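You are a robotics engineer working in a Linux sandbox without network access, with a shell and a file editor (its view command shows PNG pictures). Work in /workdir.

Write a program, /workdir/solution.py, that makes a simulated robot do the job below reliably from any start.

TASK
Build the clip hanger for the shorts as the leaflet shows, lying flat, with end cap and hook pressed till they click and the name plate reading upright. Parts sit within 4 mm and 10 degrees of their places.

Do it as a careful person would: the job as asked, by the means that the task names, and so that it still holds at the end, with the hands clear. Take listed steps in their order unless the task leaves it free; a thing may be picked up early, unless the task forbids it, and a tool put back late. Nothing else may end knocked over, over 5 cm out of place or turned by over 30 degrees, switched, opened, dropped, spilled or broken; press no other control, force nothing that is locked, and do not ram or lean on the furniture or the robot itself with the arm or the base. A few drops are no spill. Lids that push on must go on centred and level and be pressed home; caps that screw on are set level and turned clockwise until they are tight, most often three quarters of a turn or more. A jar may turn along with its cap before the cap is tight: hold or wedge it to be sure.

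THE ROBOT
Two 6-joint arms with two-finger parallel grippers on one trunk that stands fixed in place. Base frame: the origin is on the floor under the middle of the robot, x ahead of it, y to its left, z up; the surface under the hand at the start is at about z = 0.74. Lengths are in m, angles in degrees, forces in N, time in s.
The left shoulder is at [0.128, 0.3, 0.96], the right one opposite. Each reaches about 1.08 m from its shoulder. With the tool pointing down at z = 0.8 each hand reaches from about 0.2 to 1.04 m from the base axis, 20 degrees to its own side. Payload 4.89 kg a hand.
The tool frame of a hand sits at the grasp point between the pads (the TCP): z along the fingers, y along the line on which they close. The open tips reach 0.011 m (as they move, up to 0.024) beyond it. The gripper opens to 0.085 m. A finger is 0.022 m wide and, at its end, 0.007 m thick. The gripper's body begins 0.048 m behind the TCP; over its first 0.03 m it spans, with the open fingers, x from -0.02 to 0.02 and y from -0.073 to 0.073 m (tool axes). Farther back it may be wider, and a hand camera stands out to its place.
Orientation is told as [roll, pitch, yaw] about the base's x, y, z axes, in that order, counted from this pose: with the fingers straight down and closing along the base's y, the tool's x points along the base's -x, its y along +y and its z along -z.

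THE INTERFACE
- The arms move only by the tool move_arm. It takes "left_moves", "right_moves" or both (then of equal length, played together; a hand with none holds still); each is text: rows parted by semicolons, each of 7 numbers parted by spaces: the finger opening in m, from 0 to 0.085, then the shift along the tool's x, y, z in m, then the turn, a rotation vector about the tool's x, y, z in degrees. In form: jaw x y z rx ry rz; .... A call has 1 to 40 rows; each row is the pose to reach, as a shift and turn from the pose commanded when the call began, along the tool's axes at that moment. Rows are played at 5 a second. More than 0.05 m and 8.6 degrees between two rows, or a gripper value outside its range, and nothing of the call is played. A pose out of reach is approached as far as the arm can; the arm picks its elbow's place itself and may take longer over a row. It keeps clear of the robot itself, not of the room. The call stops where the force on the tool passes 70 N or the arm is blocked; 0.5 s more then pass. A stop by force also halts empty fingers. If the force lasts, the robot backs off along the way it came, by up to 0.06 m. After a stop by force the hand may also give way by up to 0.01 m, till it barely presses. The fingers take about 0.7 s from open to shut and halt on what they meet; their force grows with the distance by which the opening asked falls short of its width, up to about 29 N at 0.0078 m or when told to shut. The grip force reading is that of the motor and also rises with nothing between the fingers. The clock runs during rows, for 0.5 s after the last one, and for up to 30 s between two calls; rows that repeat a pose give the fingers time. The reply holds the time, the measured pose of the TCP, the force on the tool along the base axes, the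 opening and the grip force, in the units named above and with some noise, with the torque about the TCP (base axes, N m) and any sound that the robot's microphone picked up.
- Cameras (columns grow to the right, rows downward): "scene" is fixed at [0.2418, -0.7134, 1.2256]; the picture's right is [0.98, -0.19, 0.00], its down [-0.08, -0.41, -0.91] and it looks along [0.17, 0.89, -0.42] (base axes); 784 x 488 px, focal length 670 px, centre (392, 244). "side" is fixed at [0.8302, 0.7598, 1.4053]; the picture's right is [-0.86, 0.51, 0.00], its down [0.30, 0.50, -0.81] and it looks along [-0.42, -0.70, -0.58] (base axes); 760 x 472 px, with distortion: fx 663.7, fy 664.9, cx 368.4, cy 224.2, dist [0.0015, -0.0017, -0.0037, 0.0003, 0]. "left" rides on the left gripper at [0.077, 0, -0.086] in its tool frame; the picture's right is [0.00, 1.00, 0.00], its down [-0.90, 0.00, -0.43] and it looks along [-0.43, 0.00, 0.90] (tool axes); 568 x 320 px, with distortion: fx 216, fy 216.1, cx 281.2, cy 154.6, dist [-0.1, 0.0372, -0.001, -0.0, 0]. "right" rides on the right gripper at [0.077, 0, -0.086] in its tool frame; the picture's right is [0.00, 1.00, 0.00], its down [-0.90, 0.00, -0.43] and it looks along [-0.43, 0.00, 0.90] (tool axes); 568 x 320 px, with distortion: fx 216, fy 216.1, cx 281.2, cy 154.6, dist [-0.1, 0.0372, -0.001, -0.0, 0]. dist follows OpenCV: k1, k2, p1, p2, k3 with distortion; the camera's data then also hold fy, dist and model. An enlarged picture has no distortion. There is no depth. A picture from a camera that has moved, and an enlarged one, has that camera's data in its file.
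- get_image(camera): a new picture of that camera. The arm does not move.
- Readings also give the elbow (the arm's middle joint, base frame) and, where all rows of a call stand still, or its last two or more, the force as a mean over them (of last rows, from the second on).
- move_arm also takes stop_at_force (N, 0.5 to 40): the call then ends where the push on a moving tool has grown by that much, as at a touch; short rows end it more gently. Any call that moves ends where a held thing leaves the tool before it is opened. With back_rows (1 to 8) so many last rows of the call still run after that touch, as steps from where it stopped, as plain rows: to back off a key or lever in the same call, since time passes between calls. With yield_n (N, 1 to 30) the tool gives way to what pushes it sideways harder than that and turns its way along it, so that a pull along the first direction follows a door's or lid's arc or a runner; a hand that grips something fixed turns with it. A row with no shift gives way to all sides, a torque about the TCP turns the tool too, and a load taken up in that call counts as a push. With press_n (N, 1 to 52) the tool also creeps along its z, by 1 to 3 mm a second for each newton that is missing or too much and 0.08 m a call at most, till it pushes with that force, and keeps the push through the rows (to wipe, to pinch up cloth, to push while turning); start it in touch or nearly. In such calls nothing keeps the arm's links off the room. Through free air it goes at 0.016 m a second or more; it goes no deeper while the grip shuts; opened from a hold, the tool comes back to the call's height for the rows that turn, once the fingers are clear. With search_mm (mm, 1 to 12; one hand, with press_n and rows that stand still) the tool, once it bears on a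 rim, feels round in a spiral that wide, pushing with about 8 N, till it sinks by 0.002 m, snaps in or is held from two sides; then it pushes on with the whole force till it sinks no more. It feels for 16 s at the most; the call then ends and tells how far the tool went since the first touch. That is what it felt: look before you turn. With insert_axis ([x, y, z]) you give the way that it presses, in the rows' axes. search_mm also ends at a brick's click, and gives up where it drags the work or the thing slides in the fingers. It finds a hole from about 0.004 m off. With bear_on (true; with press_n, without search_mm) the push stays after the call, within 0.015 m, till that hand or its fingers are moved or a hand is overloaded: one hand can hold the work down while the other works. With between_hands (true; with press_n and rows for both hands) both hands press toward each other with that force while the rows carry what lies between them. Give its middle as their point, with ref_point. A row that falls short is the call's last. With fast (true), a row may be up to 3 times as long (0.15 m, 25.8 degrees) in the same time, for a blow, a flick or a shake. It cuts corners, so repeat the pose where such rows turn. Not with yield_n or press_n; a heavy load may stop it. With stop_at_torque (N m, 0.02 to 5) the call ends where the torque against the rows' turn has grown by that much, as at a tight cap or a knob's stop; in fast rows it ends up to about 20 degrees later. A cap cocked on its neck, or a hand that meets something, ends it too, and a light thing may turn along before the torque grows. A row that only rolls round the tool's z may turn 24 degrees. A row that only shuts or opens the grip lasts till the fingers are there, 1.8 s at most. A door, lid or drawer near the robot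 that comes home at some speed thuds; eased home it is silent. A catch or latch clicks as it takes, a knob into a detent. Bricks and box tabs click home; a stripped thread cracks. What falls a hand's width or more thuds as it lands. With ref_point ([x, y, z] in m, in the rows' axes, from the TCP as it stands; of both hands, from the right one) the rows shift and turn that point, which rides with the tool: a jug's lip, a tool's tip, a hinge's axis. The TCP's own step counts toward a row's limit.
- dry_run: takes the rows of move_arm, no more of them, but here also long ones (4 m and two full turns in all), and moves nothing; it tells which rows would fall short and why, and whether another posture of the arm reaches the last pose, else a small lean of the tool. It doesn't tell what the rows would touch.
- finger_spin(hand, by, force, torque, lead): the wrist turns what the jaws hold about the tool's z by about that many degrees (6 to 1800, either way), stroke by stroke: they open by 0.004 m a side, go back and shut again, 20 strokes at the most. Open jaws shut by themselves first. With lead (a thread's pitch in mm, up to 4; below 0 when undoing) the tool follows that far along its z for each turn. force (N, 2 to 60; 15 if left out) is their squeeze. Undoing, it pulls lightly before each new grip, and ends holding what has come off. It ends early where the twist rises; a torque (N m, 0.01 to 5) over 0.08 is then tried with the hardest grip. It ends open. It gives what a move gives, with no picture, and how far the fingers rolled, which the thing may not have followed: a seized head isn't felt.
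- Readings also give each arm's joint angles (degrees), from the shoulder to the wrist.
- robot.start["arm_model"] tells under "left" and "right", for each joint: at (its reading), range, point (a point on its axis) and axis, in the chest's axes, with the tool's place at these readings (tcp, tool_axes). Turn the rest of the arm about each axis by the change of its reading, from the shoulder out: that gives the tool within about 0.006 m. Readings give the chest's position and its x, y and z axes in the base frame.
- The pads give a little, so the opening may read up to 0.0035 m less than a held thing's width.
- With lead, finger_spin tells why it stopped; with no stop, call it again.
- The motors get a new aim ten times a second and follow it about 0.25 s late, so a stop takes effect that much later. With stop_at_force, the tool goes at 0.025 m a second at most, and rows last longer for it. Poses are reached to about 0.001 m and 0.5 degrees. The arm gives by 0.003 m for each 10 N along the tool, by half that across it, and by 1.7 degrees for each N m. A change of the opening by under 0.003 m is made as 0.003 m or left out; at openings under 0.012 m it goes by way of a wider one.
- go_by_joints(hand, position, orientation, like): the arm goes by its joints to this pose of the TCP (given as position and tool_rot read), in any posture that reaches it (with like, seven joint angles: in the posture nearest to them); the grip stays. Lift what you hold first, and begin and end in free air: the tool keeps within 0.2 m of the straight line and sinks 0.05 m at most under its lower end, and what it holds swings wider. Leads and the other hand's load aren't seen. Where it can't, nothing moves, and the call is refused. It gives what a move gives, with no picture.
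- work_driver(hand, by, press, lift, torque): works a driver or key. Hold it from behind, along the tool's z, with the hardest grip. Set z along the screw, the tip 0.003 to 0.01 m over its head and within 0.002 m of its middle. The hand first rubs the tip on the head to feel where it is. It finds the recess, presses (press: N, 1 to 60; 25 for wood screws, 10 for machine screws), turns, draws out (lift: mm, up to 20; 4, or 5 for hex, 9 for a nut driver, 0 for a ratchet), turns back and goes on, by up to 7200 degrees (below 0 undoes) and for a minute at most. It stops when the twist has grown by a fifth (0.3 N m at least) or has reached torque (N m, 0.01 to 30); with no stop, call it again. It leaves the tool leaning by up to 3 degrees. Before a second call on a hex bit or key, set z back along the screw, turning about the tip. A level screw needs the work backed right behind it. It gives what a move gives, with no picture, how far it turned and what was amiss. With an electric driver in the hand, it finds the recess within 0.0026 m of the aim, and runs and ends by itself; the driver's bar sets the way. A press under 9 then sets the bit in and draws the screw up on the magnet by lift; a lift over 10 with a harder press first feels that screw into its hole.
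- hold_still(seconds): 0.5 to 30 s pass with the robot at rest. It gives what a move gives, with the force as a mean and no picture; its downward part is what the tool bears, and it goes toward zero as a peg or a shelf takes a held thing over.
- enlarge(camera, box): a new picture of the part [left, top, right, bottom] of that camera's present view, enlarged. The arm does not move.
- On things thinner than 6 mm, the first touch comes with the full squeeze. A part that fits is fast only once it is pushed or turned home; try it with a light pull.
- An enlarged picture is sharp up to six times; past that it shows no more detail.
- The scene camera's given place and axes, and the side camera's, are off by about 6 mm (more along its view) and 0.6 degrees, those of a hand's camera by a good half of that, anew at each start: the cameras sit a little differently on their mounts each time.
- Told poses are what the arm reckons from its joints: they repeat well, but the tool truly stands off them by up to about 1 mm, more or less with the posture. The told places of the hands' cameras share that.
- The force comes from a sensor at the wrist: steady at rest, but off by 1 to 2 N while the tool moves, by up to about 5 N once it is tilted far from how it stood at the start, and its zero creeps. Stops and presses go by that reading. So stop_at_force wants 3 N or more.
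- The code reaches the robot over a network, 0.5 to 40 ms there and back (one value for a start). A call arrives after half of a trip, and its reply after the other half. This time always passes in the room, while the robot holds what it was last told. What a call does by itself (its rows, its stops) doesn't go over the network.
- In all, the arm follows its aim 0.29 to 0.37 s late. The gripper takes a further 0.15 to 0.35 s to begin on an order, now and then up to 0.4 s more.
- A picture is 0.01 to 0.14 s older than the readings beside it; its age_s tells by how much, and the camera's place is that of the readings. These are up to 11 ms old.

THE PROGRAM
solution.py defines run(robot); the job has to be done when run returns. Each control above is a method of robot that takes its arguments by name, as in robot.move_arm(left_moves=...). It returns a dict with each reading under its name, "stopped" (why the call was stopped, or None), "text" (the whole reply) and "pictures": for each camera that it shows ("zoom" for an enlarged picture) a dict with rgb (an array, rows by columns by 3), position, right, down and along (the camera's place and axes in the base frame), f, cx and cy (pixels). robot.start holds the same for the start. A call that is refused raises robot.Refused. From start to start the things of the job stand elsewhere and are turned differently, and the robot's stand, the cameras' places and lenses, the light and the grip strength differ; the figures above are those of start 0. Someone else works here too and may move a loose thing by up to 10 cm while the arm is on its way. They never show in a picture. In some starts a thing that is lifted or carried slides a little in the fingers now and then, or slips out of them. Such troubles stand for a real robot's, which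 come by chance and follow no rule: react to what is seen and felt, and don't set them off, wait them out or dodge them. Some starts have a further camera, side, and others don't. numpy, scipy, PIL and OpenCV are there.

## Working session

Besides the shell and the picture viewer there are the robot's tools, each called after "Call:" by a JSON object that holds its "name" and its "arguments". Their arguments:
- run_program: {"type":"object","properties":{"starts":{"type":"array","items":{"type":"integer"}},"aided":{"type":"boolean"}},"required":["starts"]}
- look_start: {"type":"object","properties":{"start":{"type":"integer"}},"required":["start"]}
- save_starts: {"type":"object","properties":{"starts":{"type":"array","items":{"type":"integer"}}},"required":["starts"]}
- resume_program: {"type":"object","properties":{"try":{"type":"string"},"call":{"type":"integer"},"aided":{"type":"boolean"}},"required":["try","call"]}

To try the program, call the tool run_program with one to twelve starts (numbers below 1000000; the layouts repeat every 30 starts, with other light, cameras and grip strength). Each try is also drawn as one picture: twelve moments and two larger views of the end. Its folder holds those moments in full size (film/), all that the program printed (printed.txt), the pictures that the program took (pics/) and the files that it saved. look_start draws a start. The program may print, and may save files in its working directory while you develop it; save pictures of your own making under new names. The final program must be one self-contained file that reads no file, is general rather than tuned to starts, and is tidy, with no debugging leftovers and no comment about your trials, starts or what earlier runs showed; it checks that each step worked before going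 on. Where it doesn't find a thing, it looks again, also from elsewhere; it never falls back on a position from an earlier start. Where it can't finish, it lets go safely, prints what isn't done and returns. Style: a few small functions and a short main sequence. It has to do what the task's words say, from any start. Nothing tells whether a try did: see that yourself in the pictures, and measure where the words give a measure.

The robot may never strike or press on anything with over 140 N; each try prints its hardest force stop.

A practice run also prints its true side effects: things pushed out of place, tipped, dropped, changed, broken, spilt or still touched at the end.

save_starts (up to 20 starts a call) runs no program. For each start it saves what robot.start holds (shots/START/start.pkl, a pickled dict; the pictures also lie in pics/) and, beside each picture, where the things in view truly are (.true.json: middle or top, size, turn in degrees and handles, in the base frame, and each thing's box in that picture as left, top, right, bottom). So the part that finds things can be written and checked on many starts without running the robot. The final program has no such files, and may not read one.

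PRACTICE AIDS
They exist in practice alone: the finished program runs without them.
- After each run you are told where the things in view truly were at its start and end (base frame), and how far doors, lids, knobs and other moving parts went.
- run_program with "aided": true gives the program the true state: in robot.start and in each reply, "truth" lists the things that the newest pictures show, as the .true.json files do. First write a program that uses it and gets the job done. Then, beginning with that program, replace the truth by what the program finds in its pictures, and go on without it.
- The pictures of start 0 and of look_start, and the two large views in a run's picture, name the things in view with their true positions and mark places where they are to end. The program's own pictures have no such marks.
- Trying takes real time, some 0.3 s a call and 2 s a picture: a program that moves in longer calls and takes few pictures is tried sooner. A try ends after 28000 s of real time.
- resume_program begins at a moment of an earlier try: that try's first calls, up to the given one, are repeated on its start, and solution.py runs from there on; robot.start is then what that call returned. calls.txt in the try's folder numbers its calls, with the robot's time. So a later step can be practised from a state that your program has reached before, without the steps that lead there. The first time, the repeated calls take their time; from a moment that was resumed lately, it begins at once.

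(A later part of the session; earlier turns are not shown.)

View /workdir/pics/drops.png

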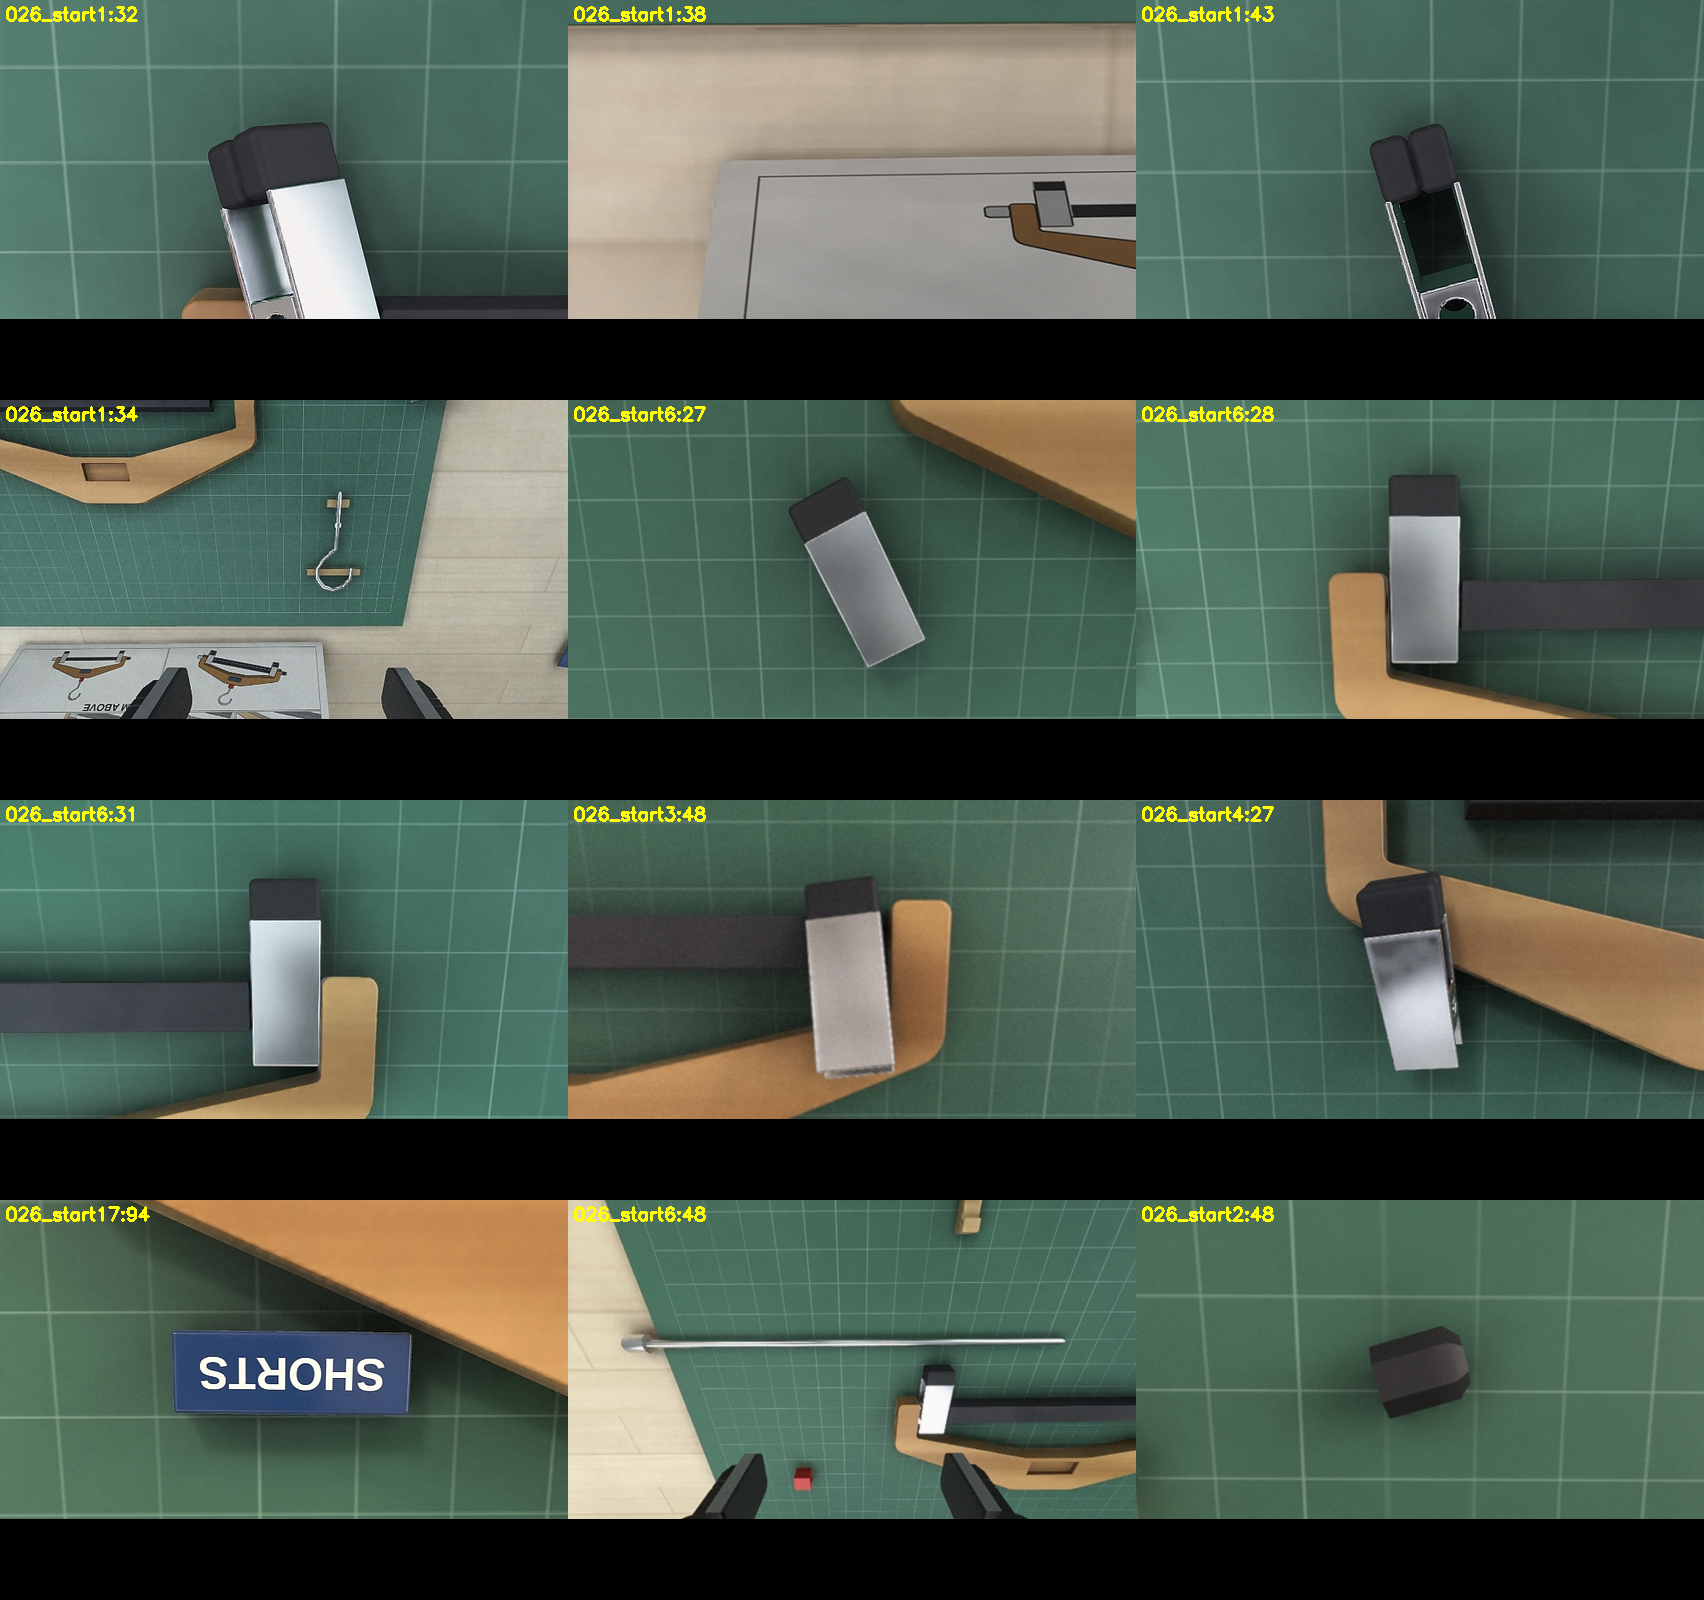

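```bash
cd /workdir; ls; cat mk.sh; cat src/a_geom.py src/b_view.py src/c_parts.py
```

```text
cal0_left.npy
cal0_right.npy
clean.py
gcal.py
gcal2.py
lib0.py
meas.py
meas2.py
mk.sh
mont.py
mp.py
old
pics
runs
shots
solution.py
src
start0
t1.py
t10.py
t11.py
t12.py
t13.py
t14.py
t15.py
t16.py
t17.py
t18.py
t19.py
t2.py
t20.py
t3.py
t4.py
t5.py
t6.py
t7.py
t8.py
t9.py
tl.py
#!/bin/bash
cd /workdir; cat src/a_geom.py src/b_view.py src/c_parts.py src/d_arm.py src/e_job.py > clean.py
if [ "$1" = clean ]; then cp clean.py solution.py; else cat clean.py src/z_debug.py > solution.py; fi
python3 -c "import solution"; wc -l clean.py
"""Builds the clip hanger of the leaflet, lying flat on the green mat.

Lengths are in mm and angles in degrees. A pose is a 4 x 4 matrix. The frame's own x points
to the hook and its y to the end cap; every other part is gripped across its own y.
"""
from contextlib import suppress
from dataclasses import dataclass

import cv2
import numpy as np
from scipy.ndimage import gaussian_filter, gaussian_filter1d
from scipy.optimize import least_squares
from scipy.spatial.transform import Rotation

TABLE = 740                     # about where the work surface is
MAT = (210, 340, 6)             # half depth, half width and thickness of the mat
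MAT_RGB = np.array([75.0, 115.0, 95.0])
GRID = 20                       # spacing of the lines on the mat
CONTRAST = np.array([[0.3, 1, 0], [0.4, -1, 1], [0.3, 0, -1]])   # brightness and two colour differences
TIP = 24                        # from the TCP to the tips of nearly shut fingers
PAD = 11                        # half the width of a finger
OPEN = 85
CARRY = 30                      # height of the fingertips at which a load clears all on the mat


class Trouble(Exception):
    """A step did not go as planned."""


# ---------------------------------------------------------------- geometry

def pose(x=0.0, y=0.0, z=0.0, yaw=0.0, pitch=0.0, roll=0.0):
    matrix = np.eye(4)
    matrix[:3, :3] = Rotation.from_euler("ZYX", [yaw, pitch, roll], degrees=True).as_matrix()
    matrix[:3, 3] = x, y, z
    return matrix


def numbers(matrix):
    """The x, y, z, yaw, pitch and roll of a pose."""
    return np.append(matrix[:3, 3], Rotation.from_matrix(matrix[:3, :3]).as_euler("ZYX", degrees=True))


def inverse(matrix):
    return np.linalg.inv(matrix)


def at(matrix, points):
    """Points given in a pose's own axes, in the outer ones."""
    return np.asarray(points, float) @ matrix[:3, :3].T + matrix[:3, 3]


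def wrap(angle, period=360):
    return (angle + period / 2) % period - period / 2


def box(x0, x1, y0, y1):
    """Corners, counterclockwise as in all outlines."""
    return np.array([(x0, y0), (x1, y0), (x1, y1), (x0, y1)], float)


def mirrored(*corners):
    """The outline whose half on the -y side has these corners."""
    return np.array([*corners, *[(x, -y) for x, y in corners[::-1]]], float)


def wire(half, *path):
    """The outline of a band of this half width along a path."""
    path = np.array(path, float)
    steps = np.diff(path, axis=0)
    sides = steps[:, ::-1] * [1, -1] / np.linalg.norm(steps, axis=1)[:, None]
    mitre = np.vstack([sides[:1], sides]) + np.vstack([sides, sides[-1:]])
    mitre *= 2 * half / (mitre ** 2).sum(axis=1)[:, None]
    return np.vstack([path + mitre, (path - mitre)[::-1]])


def lifted(points, z=0.0):
    return np.insert(np.asarray(points, float), 2, z, axis=-1)


def rim(outline, z=0.0):
    """Points along an outline, about 1 mm apart, and the outward normals there."""
    points, normals = [], []
    for start, end in zip(outline, np.roll(outline, -1, axis=0)):
        length = np.linalg.norm(end - start)
        for share in (np.arange(int(length)) + 0.5) / max(int(length), 1):
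            points.append(start + share * (end - start))
            normals.append((end - start)[::-1] * [1, -1] / length)
    return lifted(points, z), lifted(normals)


def raster(middle, half_x, half_y, step):
    """A field of points round a pose: rows run along its x, columns along its y."""
    x, y = np.meshgrid(*(np.arange(-round(h / step), round(h / step) + 1) * step for h in (half_x, half_y)), indexing="ij")
    return at(middle, np.dstack([x, y, 0 * x]))


def room(outlines, points):
    """How far each point lies outside all of the outlines, seen from above."""
    corner = np.array([-200, -1000])
    free = np.ones((2000, 1600), np.uint8)
    for outline in outlines:
        cv2.fillPoly(free, [np.int32(np.round(outline[:, :2] - corner))], 0)
    x, y = np.moveaxis(np.int32(np.round(np.clip(points[..., :2] - corner, 0, [1599, 1999]))), -1, 0)
    return cv2.distanceTransform(free, cv2.DIST_L2, 5)[y, x]


# ---------------------------------------------------------------- pictures

class View:
    """A picture, its colours evened out by the mat's, and its camera as corrected by `mount`."""

    def __init__(self, picture, mount=np.eye(4)):
        rgb = picture["rgb"].astype(np.float32)
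        green = (rgb[..., 1] > 1.15 * rgb[..., 0] + 3) & (rgb[..., 1] > rgb[..., 2])
        self.rgb = rgb * (MAT_RGB / np.median(rgb[green], axis=0)).astype(np.float32) if green.mean() > 0.03 else rgb
        self.focal, self.centre = picture["f"], np.array([picture["cx"], picture["cy"]])
        self.told = pose(*1000 * np.array(picture["position"]))
        self.told[:3, :3] = Rotation.from_matrix(np.transpose([picture[k] for k in ("right", "down", "along")])).as_matrix()
        self.correct(mount)

    def correct(self, mount):
        self.camera = self.told @ mount
        self.eye = self.camera[:3, 3]
        return self

    def pixels(self, points):
        rays = (points - self.eye) @ self.camera[:3, :3]
        return self.centre + self.focal * rays[..., :2] / rays[..., 2:]

    def ground(self, pixels, z):
        rays = lifted((pixels - self.centre) / self.focal, 1) @ self.camera[:3, :3].T
        return self.eye + rays * (z - self.eye[2]) / rays[..., 2:]

    def sample(self, points):
        """Colours at a 2-d field of points; NaN outside the picture."""
        return cv2.remap(self.rgb, self.pixels(points).astype(np.float32), None, cv2.INTER_LINEAR, borderValue=[np.nan] * 3)


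def mosaic(views, points):
    """Colours at the points, each from the view that looks most straight down on it."""
    colours = np.array([view.sample(points) for view in views])
    slant = np.array([np.linalg.norm(points - view.eye, axis=-1) for view in views]) + 1e4 * np.isnan(colours[..., 0])
    return np.take_along_axis(colours, slant.argmin(axis=0)[None, ..., None], 0)[0]


def likeness(colours, colour):
    """How well each pixel matches a kind of surface, 0 to 1."""
    r, g, b = np.moveaxis(np.log(colours + 8), -1, 0)

    def over(value, limit, soft):
        return np.nan_to_num(np.clip((value - limit) / soft + 0.5, 0, 1))

    grey = over(r - g, -0.13, 0.12) * over(b - r, -0.14, 0.08) * over(r - b, -0.25, 0.1)
    return {"mat": over(g - r, 0.13, 0.12) * over(g - b, 0.02, 0.06),
            "wood": over(r - b, 0.42, 0.2) * over(g - r, -0.6, 0.1),
            "red": over(r - g, 0.7, 0.2),
            "blue": over(b - g, 0.13, 0.1) * over(b - r, 0.25, 0.1),
            "grey": grey,
            "black": grey * over(-g, -4.65, 0.3),
            "metal": grey * over(g, 4.4, 0.3)}[colour].astype(np.float32)


def grid_lines(view, mat):
    """Pixels on the mat's printed lines: those across its x, and those across its y."""
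    middle = view.ground(np.array(view.rgb.shape[1::-1]) / 2, mat[2, 3])
    step = 0.25
    points = raster(pose(*middle, numbers(mat)[3]), 100, 100, step)
    colours = np.nan_to_num(view.sample(points))
    bare = cv2.erode(likeness(cv2.blur(colours, (9, 9)), "mat"), np.ones((21, 21))) > 0.5
    light = np.log(colours.sum(axis=-1) + 10)
    for axis, (image, mask, field) in enumerate([(light, bare, points), (light.T, bare.T, points.swapaxes(0, 1))]):
        strips = gaussian_filter1d(gaussian_filter1d(image, 8, axis=1)[:, ::16], 2, axis=0)
        flanks = np.maximum(np.roll(strips, 7, axis=0), np.roll(strips, -7, axis=0))
        before, here, after = strips[:-2], strips[1:-1], strips[2:]
        peak = (here > before) & (here >= after) & (mask[:, ::16] & (strips > flanks + 0.02))[1:-1]
        shift = (before - after)[peak] / (before - 2 * here + after)[peak] / 2
        yield view.pixels(field[1:-1, ::16][peak] + np.outer(shift * step, mat[:3, axis]))


def fit_mount(views, mat):
    """The camera's error on its mount and the mat's pose that put all views' lines on one grid, and how nearly."""
    lines = [list(grid_lines(view, mat)) for view in views]

    def across(guess):
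        mount, plane = pose(*guess[:6]), mat @ pose(0, 0, *guess[6:8])
        return [np.concatenate([view.correct(mount).ground(seen[axis], plane[2, 3]) - plane[:3, 3]
                                for view, seen in zip(views, lines)]) @ plane[:3, axis] for axis in (0, 1)]

    def phases(guess):
        return np.array([np.exp(2j * np.pi * values / GRID).mean() for values in across(guess)])

    def misfit(guess, scale):
        off = np.concatenate([wrap(values - start, GRID) for values, start in zip(across(guess), guess[8:])])
        return np.append(scale * np.arctan(off / scale), guess[:8] / [5, 5, 5, 0.5, 0.5, 0.5, 5, 5])

    shifts = [np.array([a, b, 0, 0, 0, 0, 0, 0]) for a in range(-12, 13, 2) for b in range(-12, 13, 2)]
    guess = max(shifts, key=lambda shift: abs(phases(shift)).sum() - shift @ shift / 1000)
    guess = np.append(guess, np.angle(phases(guess)) / (2 * np.pi) * GRID)
    for scale in (3, 1, 0.4):
        guess = least_squares(misfit, guess, args=(scale,)).x
    return pose(*guess[:6]), mat @ pose(0, 0, *guess[6:8]), np.median(abs(misfit(guess, 10)))


# ---------------------------------------------------------------- parts

@dataclass(eq=False)
class Part:
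    """A part of the hanger. Its origin lies at half its height, on the axis of its hole or pin."""
    name: str
    colour: str
    outline: np.ndarray
    top: float                  # height over the origin at which the outline is seen
    rise: float                 # height of the origin over the mat before it is built in
    seat: np.ndarray            # pose in the frame's axes when the hanger is built
    zone: np.ndarray = None     # what has to be free to fit it, in the frame's axes
    grip: np.ndarray = None     # pose of the fingertips in the part's axes
    width: float = 16           # opening of the fingers then
    period: float = 360         # turn after which it is the same
    marks: tuple = ()           # what tells its ends apart: where it is light (#), or where it is at all (o)
    place: np.ndarray = None    # pose at which it was last seen
    tipped: bool = False        # whether it then lay on a wrong side
    seated: bool = False

    def footprint(self):
        return at(self.place, lifted(self.outline))

    def span(self, grip):
        """The opening of the fingers that grip it at this pose in its axes: across it, or end to end."""
        return self.width if abs(grip[1, 1]) > 0.5 else np.ptp(self.outline[:, 0])

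    def turns(self, step):
        """The turns to try when looking for it, so fine that its ends move by `step` each time."""
        period = 180 if self.marks else self.period
        return np.linspace(0, period, 4 * int(np.radians(period) * abs(self.outline).max() / step / 4 + 1), endpoint=False)


def make_parts():
    """The parts in the leaflet's order."""
    frame = mirrored((8, -30), (-16.5, -135), (-50, -135), (-50, -153), (-10, -153), (-3, -151), (1, -146), (50, -30))
    hook = wire(1.9, (-55.3, 0), (5.5, 0), (16.6, -13.7), (27.7, -20.2), (40.6, -20.2), (50.1, -12.1),
                (53.3, 0), (50.1, 12.1), (40.6, 20.2), (27.3, 20.2))
    rod = mirrored((-170.3, -4), (-166.5, -5), (-152.5, -5), (-152.5, -2.1), (164.5, -2.1), (168, -1.3))
    cap = mirrored((-9.5, -7.8), (4.5, -7.8), (9.5, -3.8))
    text = ("      ###  #   #  ###  ####  ##### ###      ",
            "     ## ## #   # ## ## #  ##   #  ## ##     ",
            "     ##    #   # #   # #  ##   #  ##        ",
            "      #### ##### #   # ####    #   ####     ",
            "     #   # #   # ## ## #  #    #  #   #     ",
            "      ###  #   #  ###  #  ##   #   ###      ")
    label = (" " * 44,) * 4 + text + (" " * 44,) * 5
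    return [Part("frame", "wood", frame, 7.7, 8, pose()),
            Part("sleeve", "black", box(-111, 111, -8, 8), 7.7, 8, pose(-40, yaw=90),
                 box(-70, -10, -135, 135), pose(z=-5), period=180),
            *[Part(f"{side} clip", "grey", box(-29, 29, -10.8, 10.8), 8, 8, pose(-50, y),
                   box(-85, -20, y - 32, y + 32), pose(-17, 0, -5), 22, marks=(" ####",))
              for side, y in (("right", -123), ("left", 123))],
            Part("rod", "metal", rod, 1.1, 13, pose(-40, -3.5, yaw=90),
                 box(-68, -12, -520, 170), pose(-47, 0, -5.5), 6, marks=("o" + " " * 17, "o" * 18, "o" + " " * 17)),
            Part("end cap", "black", cap, 0, 6.8, pose(-40, 162.5, yaw=90),
                 box(-68, -12, -205, 205), pose(4, 0, -4.8), 15.5, marks=("ooooo ", *["oooooo"] * 3, "ooooo ")),
            Part("cube", "red", box(-8, 8, -8, 8), 7.7, 8, pose(59.5),
                 box(50, 80, -30, 30), pose(4.5, 0, -5), period=180),
            Part("hook", "metal", hook, 0.9, 10, pose(90),
                 box(-30, 190, -40, 40), pose(-7.8, 0, -4.5), 5),
            Part("name plate", "blue", box(-22, 22, -7.5, 7.5), 5.7, 6, pose(21, z=9, yaw=-90),
                 box(10, 32, -25, 25), pose(), 15, marks=label)]


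def stencil(outline, yaw, step):
    """Weights that average over an outline, and weights that average over a border round it."""
    half = int((np.linalg.norm(outline, axis=1).max() + 8) / step)
    corners = at(pose(yaw=yaw), lifted(outline))[:, 1::-1] / step + half
    fine = cv2.fillPoly(np.zeros((6 * half + 3,) * 2, np.uint8), [np.round(3 * corners + 1).astype(np.int32)], 255)
    inside = cv2.resize(fine, (2 * half + 1,) * 2, interpolation=cv2.INTER_AREA).astype(np.float32)
    gap = cv2.distanceTransform((inside < 64).astype(np.uint8), cv2.DIST_L2, 3) * step
    border = ((gap > 2.5) & (gap < 7)).astype(np.float32)
    return inside / inside.sum(), border / border.sum()


def match(views, part, middle, half, step, turns, others):
    """Score and pose of a part's best match in a level field round a pose, leaving out the other parts."""
    field = raster(middle @ pose(z=part.top), *half, step)
    colours = mosaic(views, field)
    free = room([other.footprint() for other in others if other.colour != "wood"], field) > step
    fit = likeness(colours, part.colour) * free
    clean = 1 - np.maximum(fit, likeness(colours, "grey") * free) - np.isnan(colours[..., 0])
    found = []
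    for yaw in turns:
        scores = sum(cv2.filter2D(image, -1, weights, borderType=cv2.BORDER_CONSTANT)
                     for image, weights in zip((fit, clean), stencil(part.outline, yaw, step))) - 1
        found.append((scores.max(), yaw, np.unravel_index(scores.argmax(), scores.shape)))
    score, yaw, cell = max(found)
    return score, right_way(views, part, middle @ pose(*at(inverse(middle), field[cell])[:2], yaw=yaw))[0]


def right_way(views, part, place):
    """The pose or its reverse, whichever the part's marks agree with, and how well they do."""
    if not part.marks:
        return place, 1
    half = part.outline.max(axis=0)
    colours = mosaic(views, raster(place @ pose(z=part.top), *half + 1, 0.25))
    image = likeness(colours, part.colour) if "o" in part.marks[0] else np.nan_to_num(colours)[..., 1]
    marks = np.float32([[sign != " " for sign in row] for row in part.marks[::-1]]).T
    marks = cv2.GaussianBlur(cv2.resize(marks, np.int32(8 * half[::-1]), interpolation=cv2.INTER_NEAREST), (0, 0), 1.5)
    ahead, reverse = (cv2.matchTemplate(image, way, cv2.TM_CCOEFF_NORMED).max() for way in (marks, marks[::-1, ::-1]))
    return (place, ahead) if ahead > reverse else (place @ pose(yaw=180), reverse)


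def hole_axis(view, place):
    """Which axis of the cube its hole runs along: the face at that end is the most uneven."""
    faces = place @ pose(8, pitch=90), place @ pose(0, 8, yaw=90, pitch=90), place @ pose(z=8)
    light = [np.log(view.sample(raster(face, 3, 4.5, 0.25)).sum(axis=-1) + 1) for face in faces]
    return np.argmax([abs(np.diff(gaussian_filter(face, 3), 2)).mean() for face in light])


def edges(view, part, place, reach):
    """Points of a part's outline, where the picture shows its edge beside them, and which way is out."""
    points, normals = rim(part.outline, part.top)
    world, out = at(place, points), normals @ place[:3, :3].T
    sight = (view.eye - world) / (view.eye - world)[:, 2:]
    offsets = np.arange(-reach - 1.5, reach + 1.6, 0.1)
    colours = view.sample(world[:, None] + out[:, None] * offsets[:, None])
    seen = ~np.isnan(colours).any(axis=(1, 2)) & ((sight * out).sum(axis=1) * part.top < 0.5)
    colours = gaussian_filter1d(np.nan_to_num(colours), 1, axis=0)
    blur = max(2.5, 7 * (view.eye[2] - place[2, 3]) / view.focal)
    change = np.linalg.norm(gaussian_filter1d(colours, blur, axis=1, order=1) @ CONTRAST, axis=-1)
    inside = likeness(gaussian_filter1d(colours, blur, axis=1), part.colour)
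    score = change[:, 15:-15] * inside[:, 5:-25] * (1.3 - inside[:, 25:-5])
    found = offsets[15:-15][score.argmax(axis=1)]
    found[score.max(axis=1) < 0.2] = np.nan
    return points[seen], (world + out * found[:, None])[seen], out[seen]


def refine(views, part, place, level=True):
    """Fits a part's outline to the edges in the views. Gives the pose and the share of the outline that fits."""
    spread = np.array([20, 20, 0.001, 20, 0.001, 0.001] if level else [20, 20, 10, 20, 5, 3])
    for reach in (3, 2, 1.5, 1):
        seen = [(view.eye, *edges(view, part, place, reach)) for view in views]

        def misfit(change, scale):
            offs = []
            for eye, points, found, out in seen:
                world = at(place @ pose(*change * spread), points)
                level_with = eye + (world - eye) * (found[:, 2:] - eye[2]) / (world[:, 2:] - eye[2])
                offs.append(np.nan_to_num(((found - level_with) * out).sum(axis=1), nan=reach))
            return np.append(scale * np.arctan(np.concatenate(offs) / scale), 3 * change)

        change = least_squares(misfit, np.zeros(6), args=(reach / 3,)).x
        offs = misfit(change, 10)[:-6]
        place = place @ pose(*change * spread)
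    return place, np.sum(abs(offs) < 0.6) / max(len(offs), 20)
```

```bash
cd /workdir; cat src/d_arm.py src/e_job.py
```

```text
# ---------------------------------------------------------------- arms

class Arm:
    """One arm. Its pose is that of the fingertips' middle; unturned, it closes along y, camera toward the robot."""

    def __init__(self, robot, name):
        self.robot, self.name, self.side = robot, name, 1 if name == "left" else -1
        self.reply, self.jaw = robot.start, OPEN
        self.held, self.origin = 0, None        # the width of its load, and the pose at which it took it
        self.pose = self.measured()
        self.lens = robot.start["pictures"][name]
        self.camera = inverse(self.pose) @ View(self.lens).told
        self.shoulder = 1000 * np.add(robot.start["arm_model"][name]["point"][0], robot.start["chest position"])
        self.mount, self.mat = np.eye(4), pose(550, 0, TABLE + MAT[2])

    def read(self, what):
        return np.array(self.reply[f"{self.name}_{what}"], float)

    def measured(self):
        return pose(*1000 * self.read("position"), *self.read("tool_rot")[::-1]) @ pose(z=-TIP)

    def opening(self):
        return 1000 * float(self.read("width"))

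    def wrist(self, place):
        """How far the last joint stands from the middle of its range at this pose."""
        x, y, _ = place[:3, 3] - self.shoulder
        return wrap(numbers(place)[3] - np.degrees(np.arctan2(y, x) + self.side * np.arcsin(min(1, 134 / np.hypot(x, y)))))

    def path(self, goal, step):
        """Poses along the straight way to a pose, turning the way round that the wrist can."""
        start, way = numbers(self.pose), numbers(goal) - numbers(self.pose)
        turn = self.wrist(goal) - self.wrist(self.pose)
        way[3] = turn + wrap(way[3] - turn)
        count = int(np.ceil(max(np.linalg.norm(way[:3]) / step, np.linalg.norm(way[3:]) / 7, 1)))
        return [pose(*start + way * k / count) for k in range(1, count + 1)]

    def rows(self, path):
        tool, rows = pose(z=TIP, pitch=180), []
        for place in path:
            change = inverse(self.pose @ tool) @ place @ tool
            values = [self.jaw / 1000, *change[:3, 3] / 1000, *Rotation.from_matrix(change[:3, :3]).as_rotvec(degrees=True)]
            rows.append(" ".join(f"{value:.5f}" for value in values))
        return {f"{self.name}_moves": ";".join(rows)}

    def can(self, goal):
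        return "fall short" not in self.robot.dry_run(**self.rows(self.path(goal, 40)[::-4][::-1]))["text"]

    def move(self, goal, jaw=None, step=40, rest=1, loaded=False, **options):
        """Goes straight to a pose. Tells why the call was stopped, if it was."""
        self.jaw = self.jaw if jaw is None else jaw
        path = self.path(goal, min(step, 20) if self.held else step) + [goal] * rest
        while path:
            now, path = path[:40], path[40:]
            self.reply = self.robot.move_arm(**self.rows(now), **options)
            self.follow(now[-1], loaded or path)
            if self.opening() < self.held - 2.5:
                self.held = 0
                raise Trouble(f"the {self.name} hand lost its load")
            if self.reply["stopped"]:
                return self.reply["stopped"]
        return None

    def follow(self, commanded, strained):
        """Keeps track of the commanded pose, from which the next rows count, by blending the readings in."""
        error = numbers(inverse(commanded) @ self.measured())
        trust = 1 if self.reply["stopped"] else 0 if strained else 1 if np.linalg.norm(error) > 2 else 0.3
        self.pose = commanded @ pose(*trust * error)

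    def reach(self, goal, slack=8, **options):
        """A move through free air, which has to arrive."""
        stopped = self.move(goal, **options)
        if stopped or np.linalg.norm((self.pose - goal)[:3, 3]) > slack:
            raise Trouble(f"the {self.name} hand did not get where it should: {stopped or 'out of reach'}")

    def above(self, place, height=CARRY):
        """A pose, raised where it is lower than this over the mat."""
        return pose(z=max(0, self.mat[2, 3] + height - place[2, 3])) @ place

    def rise(self):
        if self.above(self.pose)[2, 3] > self.pose[2, 3] + 2:
            self.reach(self.above(self.pose), step=15, rest=0)

    def travel(self, goal, **options):
        """Rises clear of all on the mat, and goes to a pose or as near over it as stays clear."""
        self.rise()
        self.reach(self.above(goal), **options)

    def lower(self, goal, **options):
        """Goes to a pose on the mat from above, feeling for anything in the way."""
        self.travel(goal, **options)
        self.reach(goal, slack=3, step=5, stop_at_force=5)

    def grasp(self, hand, width):
        self.lower(hand, jaw=width + (10 if width > 10 else 16))
        self.move(hand, jaw=0, rest=3)
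        if abs(self.opening() - width) > 2.5:
            self.release()
            raise Trouble(f"the {self.name} hand missed its grip")
        self.held = self.opening()

    def release(self):
        self.held = 0
        self.move(self.pose, jaw=min(OPEN, self.opening() + 10), rest=2)
        self.rise()

    def put_down(self, hand):
        """Lowers the load to about this pose of the hand, till it bears on something, and lets go."""
        self.move(pose(z=-0.5) @ hand, step=3, stop_at_force=4)
        self.release()

    def withdraw(self):
        """Puts any load back where it came from, and takes the hand off the work."""
        if self.held:
            with suppress(Trouble):
                self.lower(pose(z=8) @ self.origin)
                self.put_down(self.origin)
        if self.held:
            self.release()
        self.stand_by()

    def stand_by(self):
        home = pose(420, self.side * 500, 1000)
        if np.linalg.norm(self.pose - home) > 5:
            self.travel(home, jaw=OPEN)

    def picture(self, points):
        """An enlarged picture of these points. The camera's place is reckoned from the hand's, so the two agree."""
        size = np.array(self.lens["rgb"].shape[1::-1])
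        lens = np.array([[self.lens["f"], 0, self.lens["cx"]], [0, self.lens["f"], self.lens["cy"]], [0, 0, 1]])
        rays = at(inverse(self.pose @ self.camera @ self.mount), points)
        pixels = cv2.projectPoints(rays, np.zeros(3), np.zeros(3), lens, np.array(self.lens.get("dist", np.zeros(5))))[0][:, 0]
        corners = [*np.clip(pixels.min(axis=0), 0, size - 40), *np.clip(pixels.max(axis=0), 40, size)]
        zoom = self.robot.enlarge(camera=self.name, box=[int(c) for c in corners])["pictures"]["zoom"]
        return View({**zoom, "position": (self.measured() @ self.camera)[:3, 3] / 1000}, self.mount)

    def look(self, spot, half, eye):
        """A picture of a field round a pose, from a point in that pose's axes, or higher where the leaflet is near."""
        near_leaflet = max(0, at(inverse(self.mat) @ spot, eye)[0] - 0.7 * MAT[0])
        eye = np.add(eye, [0, 0, max(0, 1.5 * near_leaflet + 150 - eye[2])])
        hand = spot @ pose(pitch=11 + np.degrees(np.arctan2(eye[0], eye[2])))
        hand[:3, 3] += at(spot, eye) - (hand @ self.camera)[:3, 3]
        self.rise()
        if self.move(self.above(hand), jaw=OPEN, rest=2):
            raise Trouble(f"the {self.name} hand was stopped on its way to look")
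        return self.picture(at(spot, lifted(box(-half[0], half[0], -half[1], half[1]))))

    def find_mat(self):
        """Finds the mat roughly, from high above."""
        points = raster(self.mat, 400, 600, 4)
        for x in (420, 500, 340):
            self.reach(pose(x, 0, 1080), rest=2)
            green = likeness(self.picture(points[::100, ::150].reshape(-1, 3)).sample(points), "mat") > 0.5
            x, y, z = points[cv2.morphologyEx(np.uint8(green), cv2.MORPH_OPEN, np.ones((3, 3))) > 0].T
            if len(x) > MAT[0] * MAT[1] / 10:
                return pose(x.max() - MAT[0], (y.min() + y.max()) / 2, z[0])
        raise Trouble("the mat is not in sight")

    def calibrate(self, mat):
        """Finds how the camera sits on the hand, and the mat's height, from views of the mat's grid."""
        self.mat = mat
        for shift in (0, -40, 40):
            views = [self.look(mat @ pose(x + shift, self.side * y, yaw=self.side * yaw), (0.38 * eye[2], 0.8 * eye[2]), eye)
                     for x, y, yaw, eye in ((0, 220, 0, (-50, 0, 260)), (80, 200, 0, (20, 0, 170)), (90, -20, 0, (-85, 0, 160)),
                                            (70, 120, 30, (-30, 0, 160)), (70, 120, -50, (-30, 0, 160)), (70, 120, -120, (-30, 0, 160)))]
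            mount, plane, error = fit_mount(views, mat)
            if error < 0.4:
                self.mount, self.mat = mount, plane
                return
        raise Trouble(f"the {self.name} camera could not be set by the mat's grid")


# ---------------------------------------------------------------- the work place

class Bench:
    """The two arms, and what they know of the parts."""

    def __init__(self, robot):
        self.arms = self.left, self.right = Arm(robot, "left"), Arm(robot, "right")
        self.troubles = Trouble, robot.Refused
        self.parts = make_parts()
        self.frame = self.parts[0]
        self.frame.seated = True
        self.rests = []         # outlines of the blocks under the rod and the hook

    def named(self, name):
        return next(part for part in self.parts if part.name == name)

    def loose(self):
        return [part for part in self.parts if not part.seated]

    def others(self, part):
        return [other for other in self.parts if other is not part and other.place is not None]

    def obstacles(self, part):
        return [other.footprint() for other in self.others(part)] + self.rests * (part.colour != "metal")

    def seat(self, part):
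        return self.frame.place @ part.seat

    def zone(self, part):
        return at(self.frame.place, lifted(part.zone))

    def settle(self, part, place):
        """Notes where a part is; what is built in goes with the frame."""
        part.place = place
        for other in self.parts[1:] if part is self.frame else ():
            if other.seated:
                other.place = self.seat(other)

    def alone(self, arm):
        """Gives an arm the whole mat to itself."""
        (self.left if arm is self.right else self.right).stand_by()
        return arm

    def nearest(self, part):
        """Both arms, that on the part's side first."""
        return self.arms if part.place[1, 3] > self.right.mat[1, 3] + 80 else self.arms[::-1]

    def clear(self):
        """Takes both hands off the work, an empty one first."""
        for arm in sorted(self.arms, key=lambda arm: arm.held):
            with suppress(*self.troubles):
                arm.withdraw()


def survey(bench, shift):
    """Looks over the whole mat for the frame and all that is not built in."""
    views = [bench.alone(arm).look(arm.mat @ pose(x + shift, arm.side * 190 - shift), (135, 280), (-60, 0, 330))
             for arm in bench.arms for x in (-115, 115)]
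    for part in bench.loose():
        part.place = None
    for part in [bench.frame, *sorted(bench.loose(), key=lambda part: -np.ptp(part.outline))]:
        field = bench.right.mat @ pose(-10, 0, part.rise)
        bench.settle(part, match(views, part, field, (270, 460), 2, part.turns(4), bench.others(part))[1])
    right, left = bench.named("right clip"), bench.named("left clip")
    if not right.seated and not left.seated and right.place[1, 3] > left.place[1, 3]:
        right.place, left.place = left.place, right.place
    if not bench.rests:
        bench.rests = [at(bench.named(name).place, lifted(box(x - 8, x + 8, -half, half)))
                       for name, x, half in (("rod", 90, 14), ("rod", -100, 14), ("hook", -45, 13), ("hook", 31, 33))]


def find(bench, arm, part):
    """Measures a part from close by. Wire, which may lie on its rests or off them, is seen from two sides."""
    on_top = room(bench.obstacles(part), part.place[:3, 3]) == 0
    rise = part.seat[2, 3] + bench.frame.rise if part.seated else part.rise + 2 * bench.frame.rise * on_top
    spot = pose(*part.place[:2, 3], arm.mat[2, 3] + rise)
    half = abs(part.footprint() - spot[:3, 3]).max(axis=0)[:2] + 22
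    height = max(150, half[0] / 0.38, half[1] / 1.05)
    sides = (0.3, -0.3) if part.colour == "metal" else (0,)
    views = [bench.alone(arm).look(spot, half, height * (part.place[:3, 1] * side + [0, 0, 1])) for side in sides]
    large = np.ptp(part.outline) > 100
    turns = numbers(part.place)[3] + np.arange(-10, 10.1, 1) if large else part.turns(1.5)
    score, place = match(views, part, spot, half, 1 if large else 0.5, turns, bench.others(part))
    place, share = refine(views, part, place)
    if part.colour == "metal":
        leaning, better = refine(views, part, place, level=False)
        if abs(at(leaning, lifted(part.outline))[:, 2] - spot[2, 3]).max() > 2.5:
            place, share = leaning, better
    place, agreement = right_way(views, part, place)
    part.tipped = part.name == "name plate" and agreement < 0.35
    if score < 0.35 or (share < 0.5 and not part.tipped):
        raise Trouble(f"the {part.name} is not where it was")
    if part.name == "cube":
        place = max((place @ pose(yaw=yaw) for yaw in (0, 90, 180, 270)),
                    key=lambda turned: room(bench.obstacles(part), at(turned, [(20, 8, 0), (8, 20, 0)])).min())
        sideways = spot @ pose(yaw=90 * arm.side)
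        axis = hole_axis(arm.look(sideways, half, at(inverse(sideways) @ place, [70, 70, 150])), place)
        place, part.tipped = place @ pose(yaw=90 * axis), axis == 2
    bench.settle(part, place)


def check(bench, arm, part, slack):
    """Makes sure by a picture that a part lies in its seat, above all in line with the rod; else it counts as loose."""
    part.place, part.seated = bench.seat(part), True
    try:
        find(bench, arm, part)
        x, y, _, yaw = (numbers(inverse(bench.frame.place) @ part.place) - numbers(part.seat))[:4]
        swing = abs(np.radians(wrap(yaw, part.period))) * abs(part.outline).max()
        if np.hypot(x, y / 2) + swing > slack or part.tipped:
            raise Trouble(f"the {part.name} is off its place")
    except bench.troubles:
        part.seated = False
        raise


# ---------------------------------------------------------------- handling

def best_grip(bench, arm, part, grips, goal):
    """Of these grips and their reverses, the one in reach that leaves fingers and wrist most room, and how much."""
    grips = [grip @ pose(yaw=flip) for grip in grips for flip in (0, 180)]
    fingers = [[(x, side * (part.span(grip) / 2 + y), 0) for x in range(-PAD, PAD + 1, 2) for y in (4, 10, 16) for side in (-1, 1)]
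               for grip in grips]
    gaps = room(bench.obstacles(part), np.array([at(part.place @ grip, points) for grip, points in zip(grips, fingers)]))
    merits = [min(3, *gap, *((170 - abs(arm.wrist(place @ grip))) / 10 for place in (part.place, goal))) for grip, gap in zip(grips, gaps)]
    for merit, grip in sorted(zip(merits, grips), key=lambda pair: -pair[0]):
        if merit >= 0 and arm.can(part.place @ grip):
            return grip, merit
    return None, 0


def take(arm, part, grip):
    """Grips a part where it was last seen. Gives the hand's pose in the part's axes."""
    hand = part.place @ grip
    arm.origin = arm.above(hand, 1.5 + PAD * abs(hand[2, 0]))
    arm.grasp(arm.origin, part.span(grip))
    x, _, z = at(inverse(arm.origin), arm.measured()[:3, 3])
    return inverse(part.place) @ arm.origin @ pose(x, 0, z)


def fetch(bench, arm, part):
    """Takes a part as it has to be held for its seat, first laying it elsewhere where that can't be done."""
    for _ in range(5):
        find(bench, arm, part)
        grip, merit = best_grip(bench, arm, part, [part.grip], bench.seat(part))
        if merit > 0 and not part.tipped:
            return take(arm, part, grip)
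        lay_aside(bench, part)
    raise Trouble(f"the {part.name} does not lie as it has to be taken")


def free_spot(bench, part):
    """The nearest pose on the mat at which a part and the fingers round it are in reach and in the way of nothing."""
    spots = raster(bench.right.mat, MAT[0] - 50, MAT[1] - 40, 10).reshape(-1, 3)
    half = abs(part.outline).max(axis=0) + [0, 20]
    cramped = [box(0, 270, -190, 300) * [1, arm.side] + arm.shoulder[:2] for arm in bench.arms]
    taken = bench.obstacles(part) + [bench.zone(other) for other in bench.loose()] + cramped
    gaps = room(taken, spots[:, None] + raster(pose(yaw=90), *half, 5).reshape(-1, 3)).min(axis=1)
    return spots[np.argmax(50 * np.minimum(gaps, 15) - np.linalg.norm(spots - part.place[:3, 3], axis=1))][:2]


def lay_aside(bench, part):
    """Lays a part on a free spot with an arm that can take it, and rolls it over on the way if it has tipped."""
    size = abs(part.outline).max()
    grips = [pose(x, 0, 3 - part.rise) for x in sorted(np.linspace(-0.6, 0.6, 7) * size, key=lambda x: abs(x - part.grip[0, 3]))]
    grips += [pose(0, y, 3 - part.rise, 90) for y in (0, -5, 5) if size < 25]
    for arm in bench.nearest(part):
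        find(bench, arm, part)
        way = 1 if part.place[1, 0] > 0 else -1
        spot = pose(*free_spot(bench, part), arm.mat[2, 3] + part.rise, 90 * way)
        grip, _ = best_grip(bench, arm, part, [pose(yaw=90, pitch=35 * way)] if part.tipped else grips, spot)
        if grip is not None:
            hand = spot @ take(arm, part, grip) @ pose(pitch=-2 * numbers(grip)[4])
            arm.lower(pose(z=8) @ hand)
            arm.put_down(hand)
            return bench.settle(part, spot)
    raise Trouble(f"neither hand can take the {part.name}")


def make_room(bench, part):
    """Lays aside the loose parts that are in the way of fitting this one."""
    for other in bench.loose():
        if other is not part and room([bench.zone(part)], at(other.place, rim(other.outline)[0])).min() == 0:
            lay_aside(bench, other)


def pattern(**steps):
    """Nudges that try no change of pose, then steps either way in two of its numbers."""
    counts = sorted(((a, b) for a in range(-2, 3) for b in range(-2, 3) if a * a + b * b <= 5), key=np.linalg.norm)
    return [pose(**{name: step * n for (name, step), n in zip(steps.items(), count)}) for count in counts]


def feel_in(arm, start, goal, nudges):
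    """Moves the load from one pose of the hand to another; where it meets an edge, backs off and tries beside it."""
    way = (goal - start)[:3, 3] / np.linalg.norm((goal - start)[:3, 3])
    for nudge in nudges:
        short = max(0, (goal - arm.pose)[:3, 3] @ way)
        arm.reach(pose(*-short * way) @ goal @ nudge)
        if not arm.move(goal @ nudge, step=5, stop_at_force=5):
            return nudge
        arm.reach(pose(*-3 * way) @ arm.pose)
    arm.reach(start, step=10)
    raise Trouble("the part does not go in")


def press(arm, start, goal):
    """Feels the load onto its hole or pin, and presses it on till it clicks."""
    way = (goal - start)[:3, 3] / np.linalg.norm((goal - start)[:3, 3])
    goal = goal @ feel_in(arm, start, pose(*-5 * way) @ goal, pattern(y=1.5, z=1.5))
    for depth in range(-2, 36, 2):
        stopped = arm.move(pose(*depth * way) @ goal, step=2, loaded=True)
        if "snap" in arm.reply.get("heard", ""):
            return arm.move(pose(*2 * way) @ goal, step=2, loaded=True)
        if stopped or abs(arm.read("force") @ way) > 32:
            break
    arm.move(start, step=2, loaded=True)
    raise Trouble("the part did not click")


# ---------------------------------------------------------------- the leaflet's steps

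def set_in(bench, part):
    """Sets the sleeve, a clip, the cube or the name plate down in its seat; from right beside it, slides it there."""
    arm = bench.nearest(part)[0]
    find(bench, arm, bench.frame)
    hand = bench.seat(part) @ fetch(bench, arm, part)
    if np.linalg.norm(numbers(inverse(arm.pose) @ hand)) < 8:
        arm.move(pose(z=1) @ hand, step=2, stop_at_force=5)
    else:
        arm.travel(pose(z=15) @ hand, rest=2)
        early = 1.5 if part.seat[2, 3] else 7
        hand = hand @ feel_in(arm, arm.pose, pose(z=early) @ hand, pattern(x=0.8, y=0.8))
    arm.put_down(hand)
    check(bench, arm, part, 1.6)


def thread(bench, rod):
    """Slides the rod in from the right while the left hand holds the frame down: by its middle, then by its head."""
    arm, helper = bench.right, bench.left
    find(bench, arm, bench.frame)
    for part in bench.parts[1:4]:
        check(bench, arm, part, 2.2)
    middle, head = fetch(bench, arm, rod), pose(-163.5, 0, -5.5)
    outside = bench.seat(rod) @ pose(-325)
    halfway, nearly, home = (bench.seat(rod) @ pose(x, z=1.2) for x in (-121, -4, 2))     # the head clears the mat
    arm.travel(outside @ middle)
    helper.lower(bench.frame.place @ pose(-20, 144, 11), jaw=0, rest=3)
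    helper.move(helper.pose, press_n=12, bear_on=True, rest=5)
    arm.lower(outside @ middle, rest=2)
    feel_in(arm, outside @ middle, halfway @ middle, pattern(yaw=0.5, pitch=0.5))
    arm.release()
    arm.grasp(pose(z=-1.2) @ halfway @ head, 14)
    try:
        nudge = feel_in(arm, halfway @ head, nearly @ head, pattern(yaw=0.35, pitch=0.35))
    except Trouble:
        arm.release()
        arm.grasp(halfway @ middle, rod.width)
        arm.reach(outside @ middle, step=10)
        raise
    arm.move(home @ head @ nudge, step=2, stop_at_force=4)
    rod.seated = True
    arm.release()
    helper.rise()


def press_cap(bench, cap):
    """Presses the end cap on while the right fingers stand behind the rod's head."""
    arm, helper = bench.left, bench.right
    find(bench, arm, bench.frame)
    grip = fetch(bench, arm, cap)
    start = bench.seat(cap) @ pose(17) @ grip
    arm.travel(start)
    helper.lower(bench.frame.place @ pose(-40, -189, -5.5, 90), jaw=0, rest=3)
    helper.move(bench.frame.place @ pose(-40, -183, -5.5, 90), step=2, stop_at_force=5)
    arm.lower(start, rest=2)
    press(arm, start, bench.seat(cap) @ grip)
    cap.seated = True
    arm.release()
    helper.reach(helper.pose @ pose(-3))
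    helper.rise()


def press_hook(bench, hook):
    """Presses the hook in through the cube while the right fingers back the frame from inside."""
    arm, helper = bench.left, bench.right
    find(bench, arm, bench.frame)
    check(bench, arm, bench.named("cube"), 2.2)
    grip = fetch(bench, arm, hook)
    start = bench.seat(hook) @ pose(37) @ grip
    arm.travel(start)
    helper.lower(bench.frame.place @ pose(-7, 0, -0.5, pitch=-30), jaw=35)
    helper.move(bench.frame.place @ pose(-2.5, 0, -0.5, pitch=-30), step=2, stop_at_force=5)
    arm.lower(start, rest=2)
    press(arm, start, bench.seat(hook) @ grip)
    hook.seated = True
    arm.release()
    helper.reach(bench.frame.place @ pose(-6, 0, -0.5, pitch=-30))
    helper.rise()


def build(bench):
    """Fits part after part. After trouble it puts back what it holds, looks again and goes on from what it sees."""
    steps = {"rod": thread, "end cap": press_cap, "hook": press_hook}
    failures = []
    while bench.loose() and failures.count(bench.loose()[0]) < 6:
        try:
            survey(bench, 25 * (len(failures) % 3))
            for part in bench.loose():
                make_room(bench, part)
                steps.get(part.name, set_in)(bench, part)
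        except bench.troubles as trouble:
            print(f"Looking again: {trouble}")
            failures += bench.loose()[:1]
            bench.clear()


def run(robot):
    bench = Bench(robot)
    try:
        mat = bench.alone(bench.right).find_mat()
        for arm in bench.arms:
            bench.alone(arm).calibrate(mat)
        build(bench)
    except bench.troubles as trouble:
        print(f"Stopped: {trouble}")
    bench.clear()
    missing = ", ".join(part.name for part in bench.loose())
    print(f"Not fitted: {missing}" if missing else "The hanger is built.")
```

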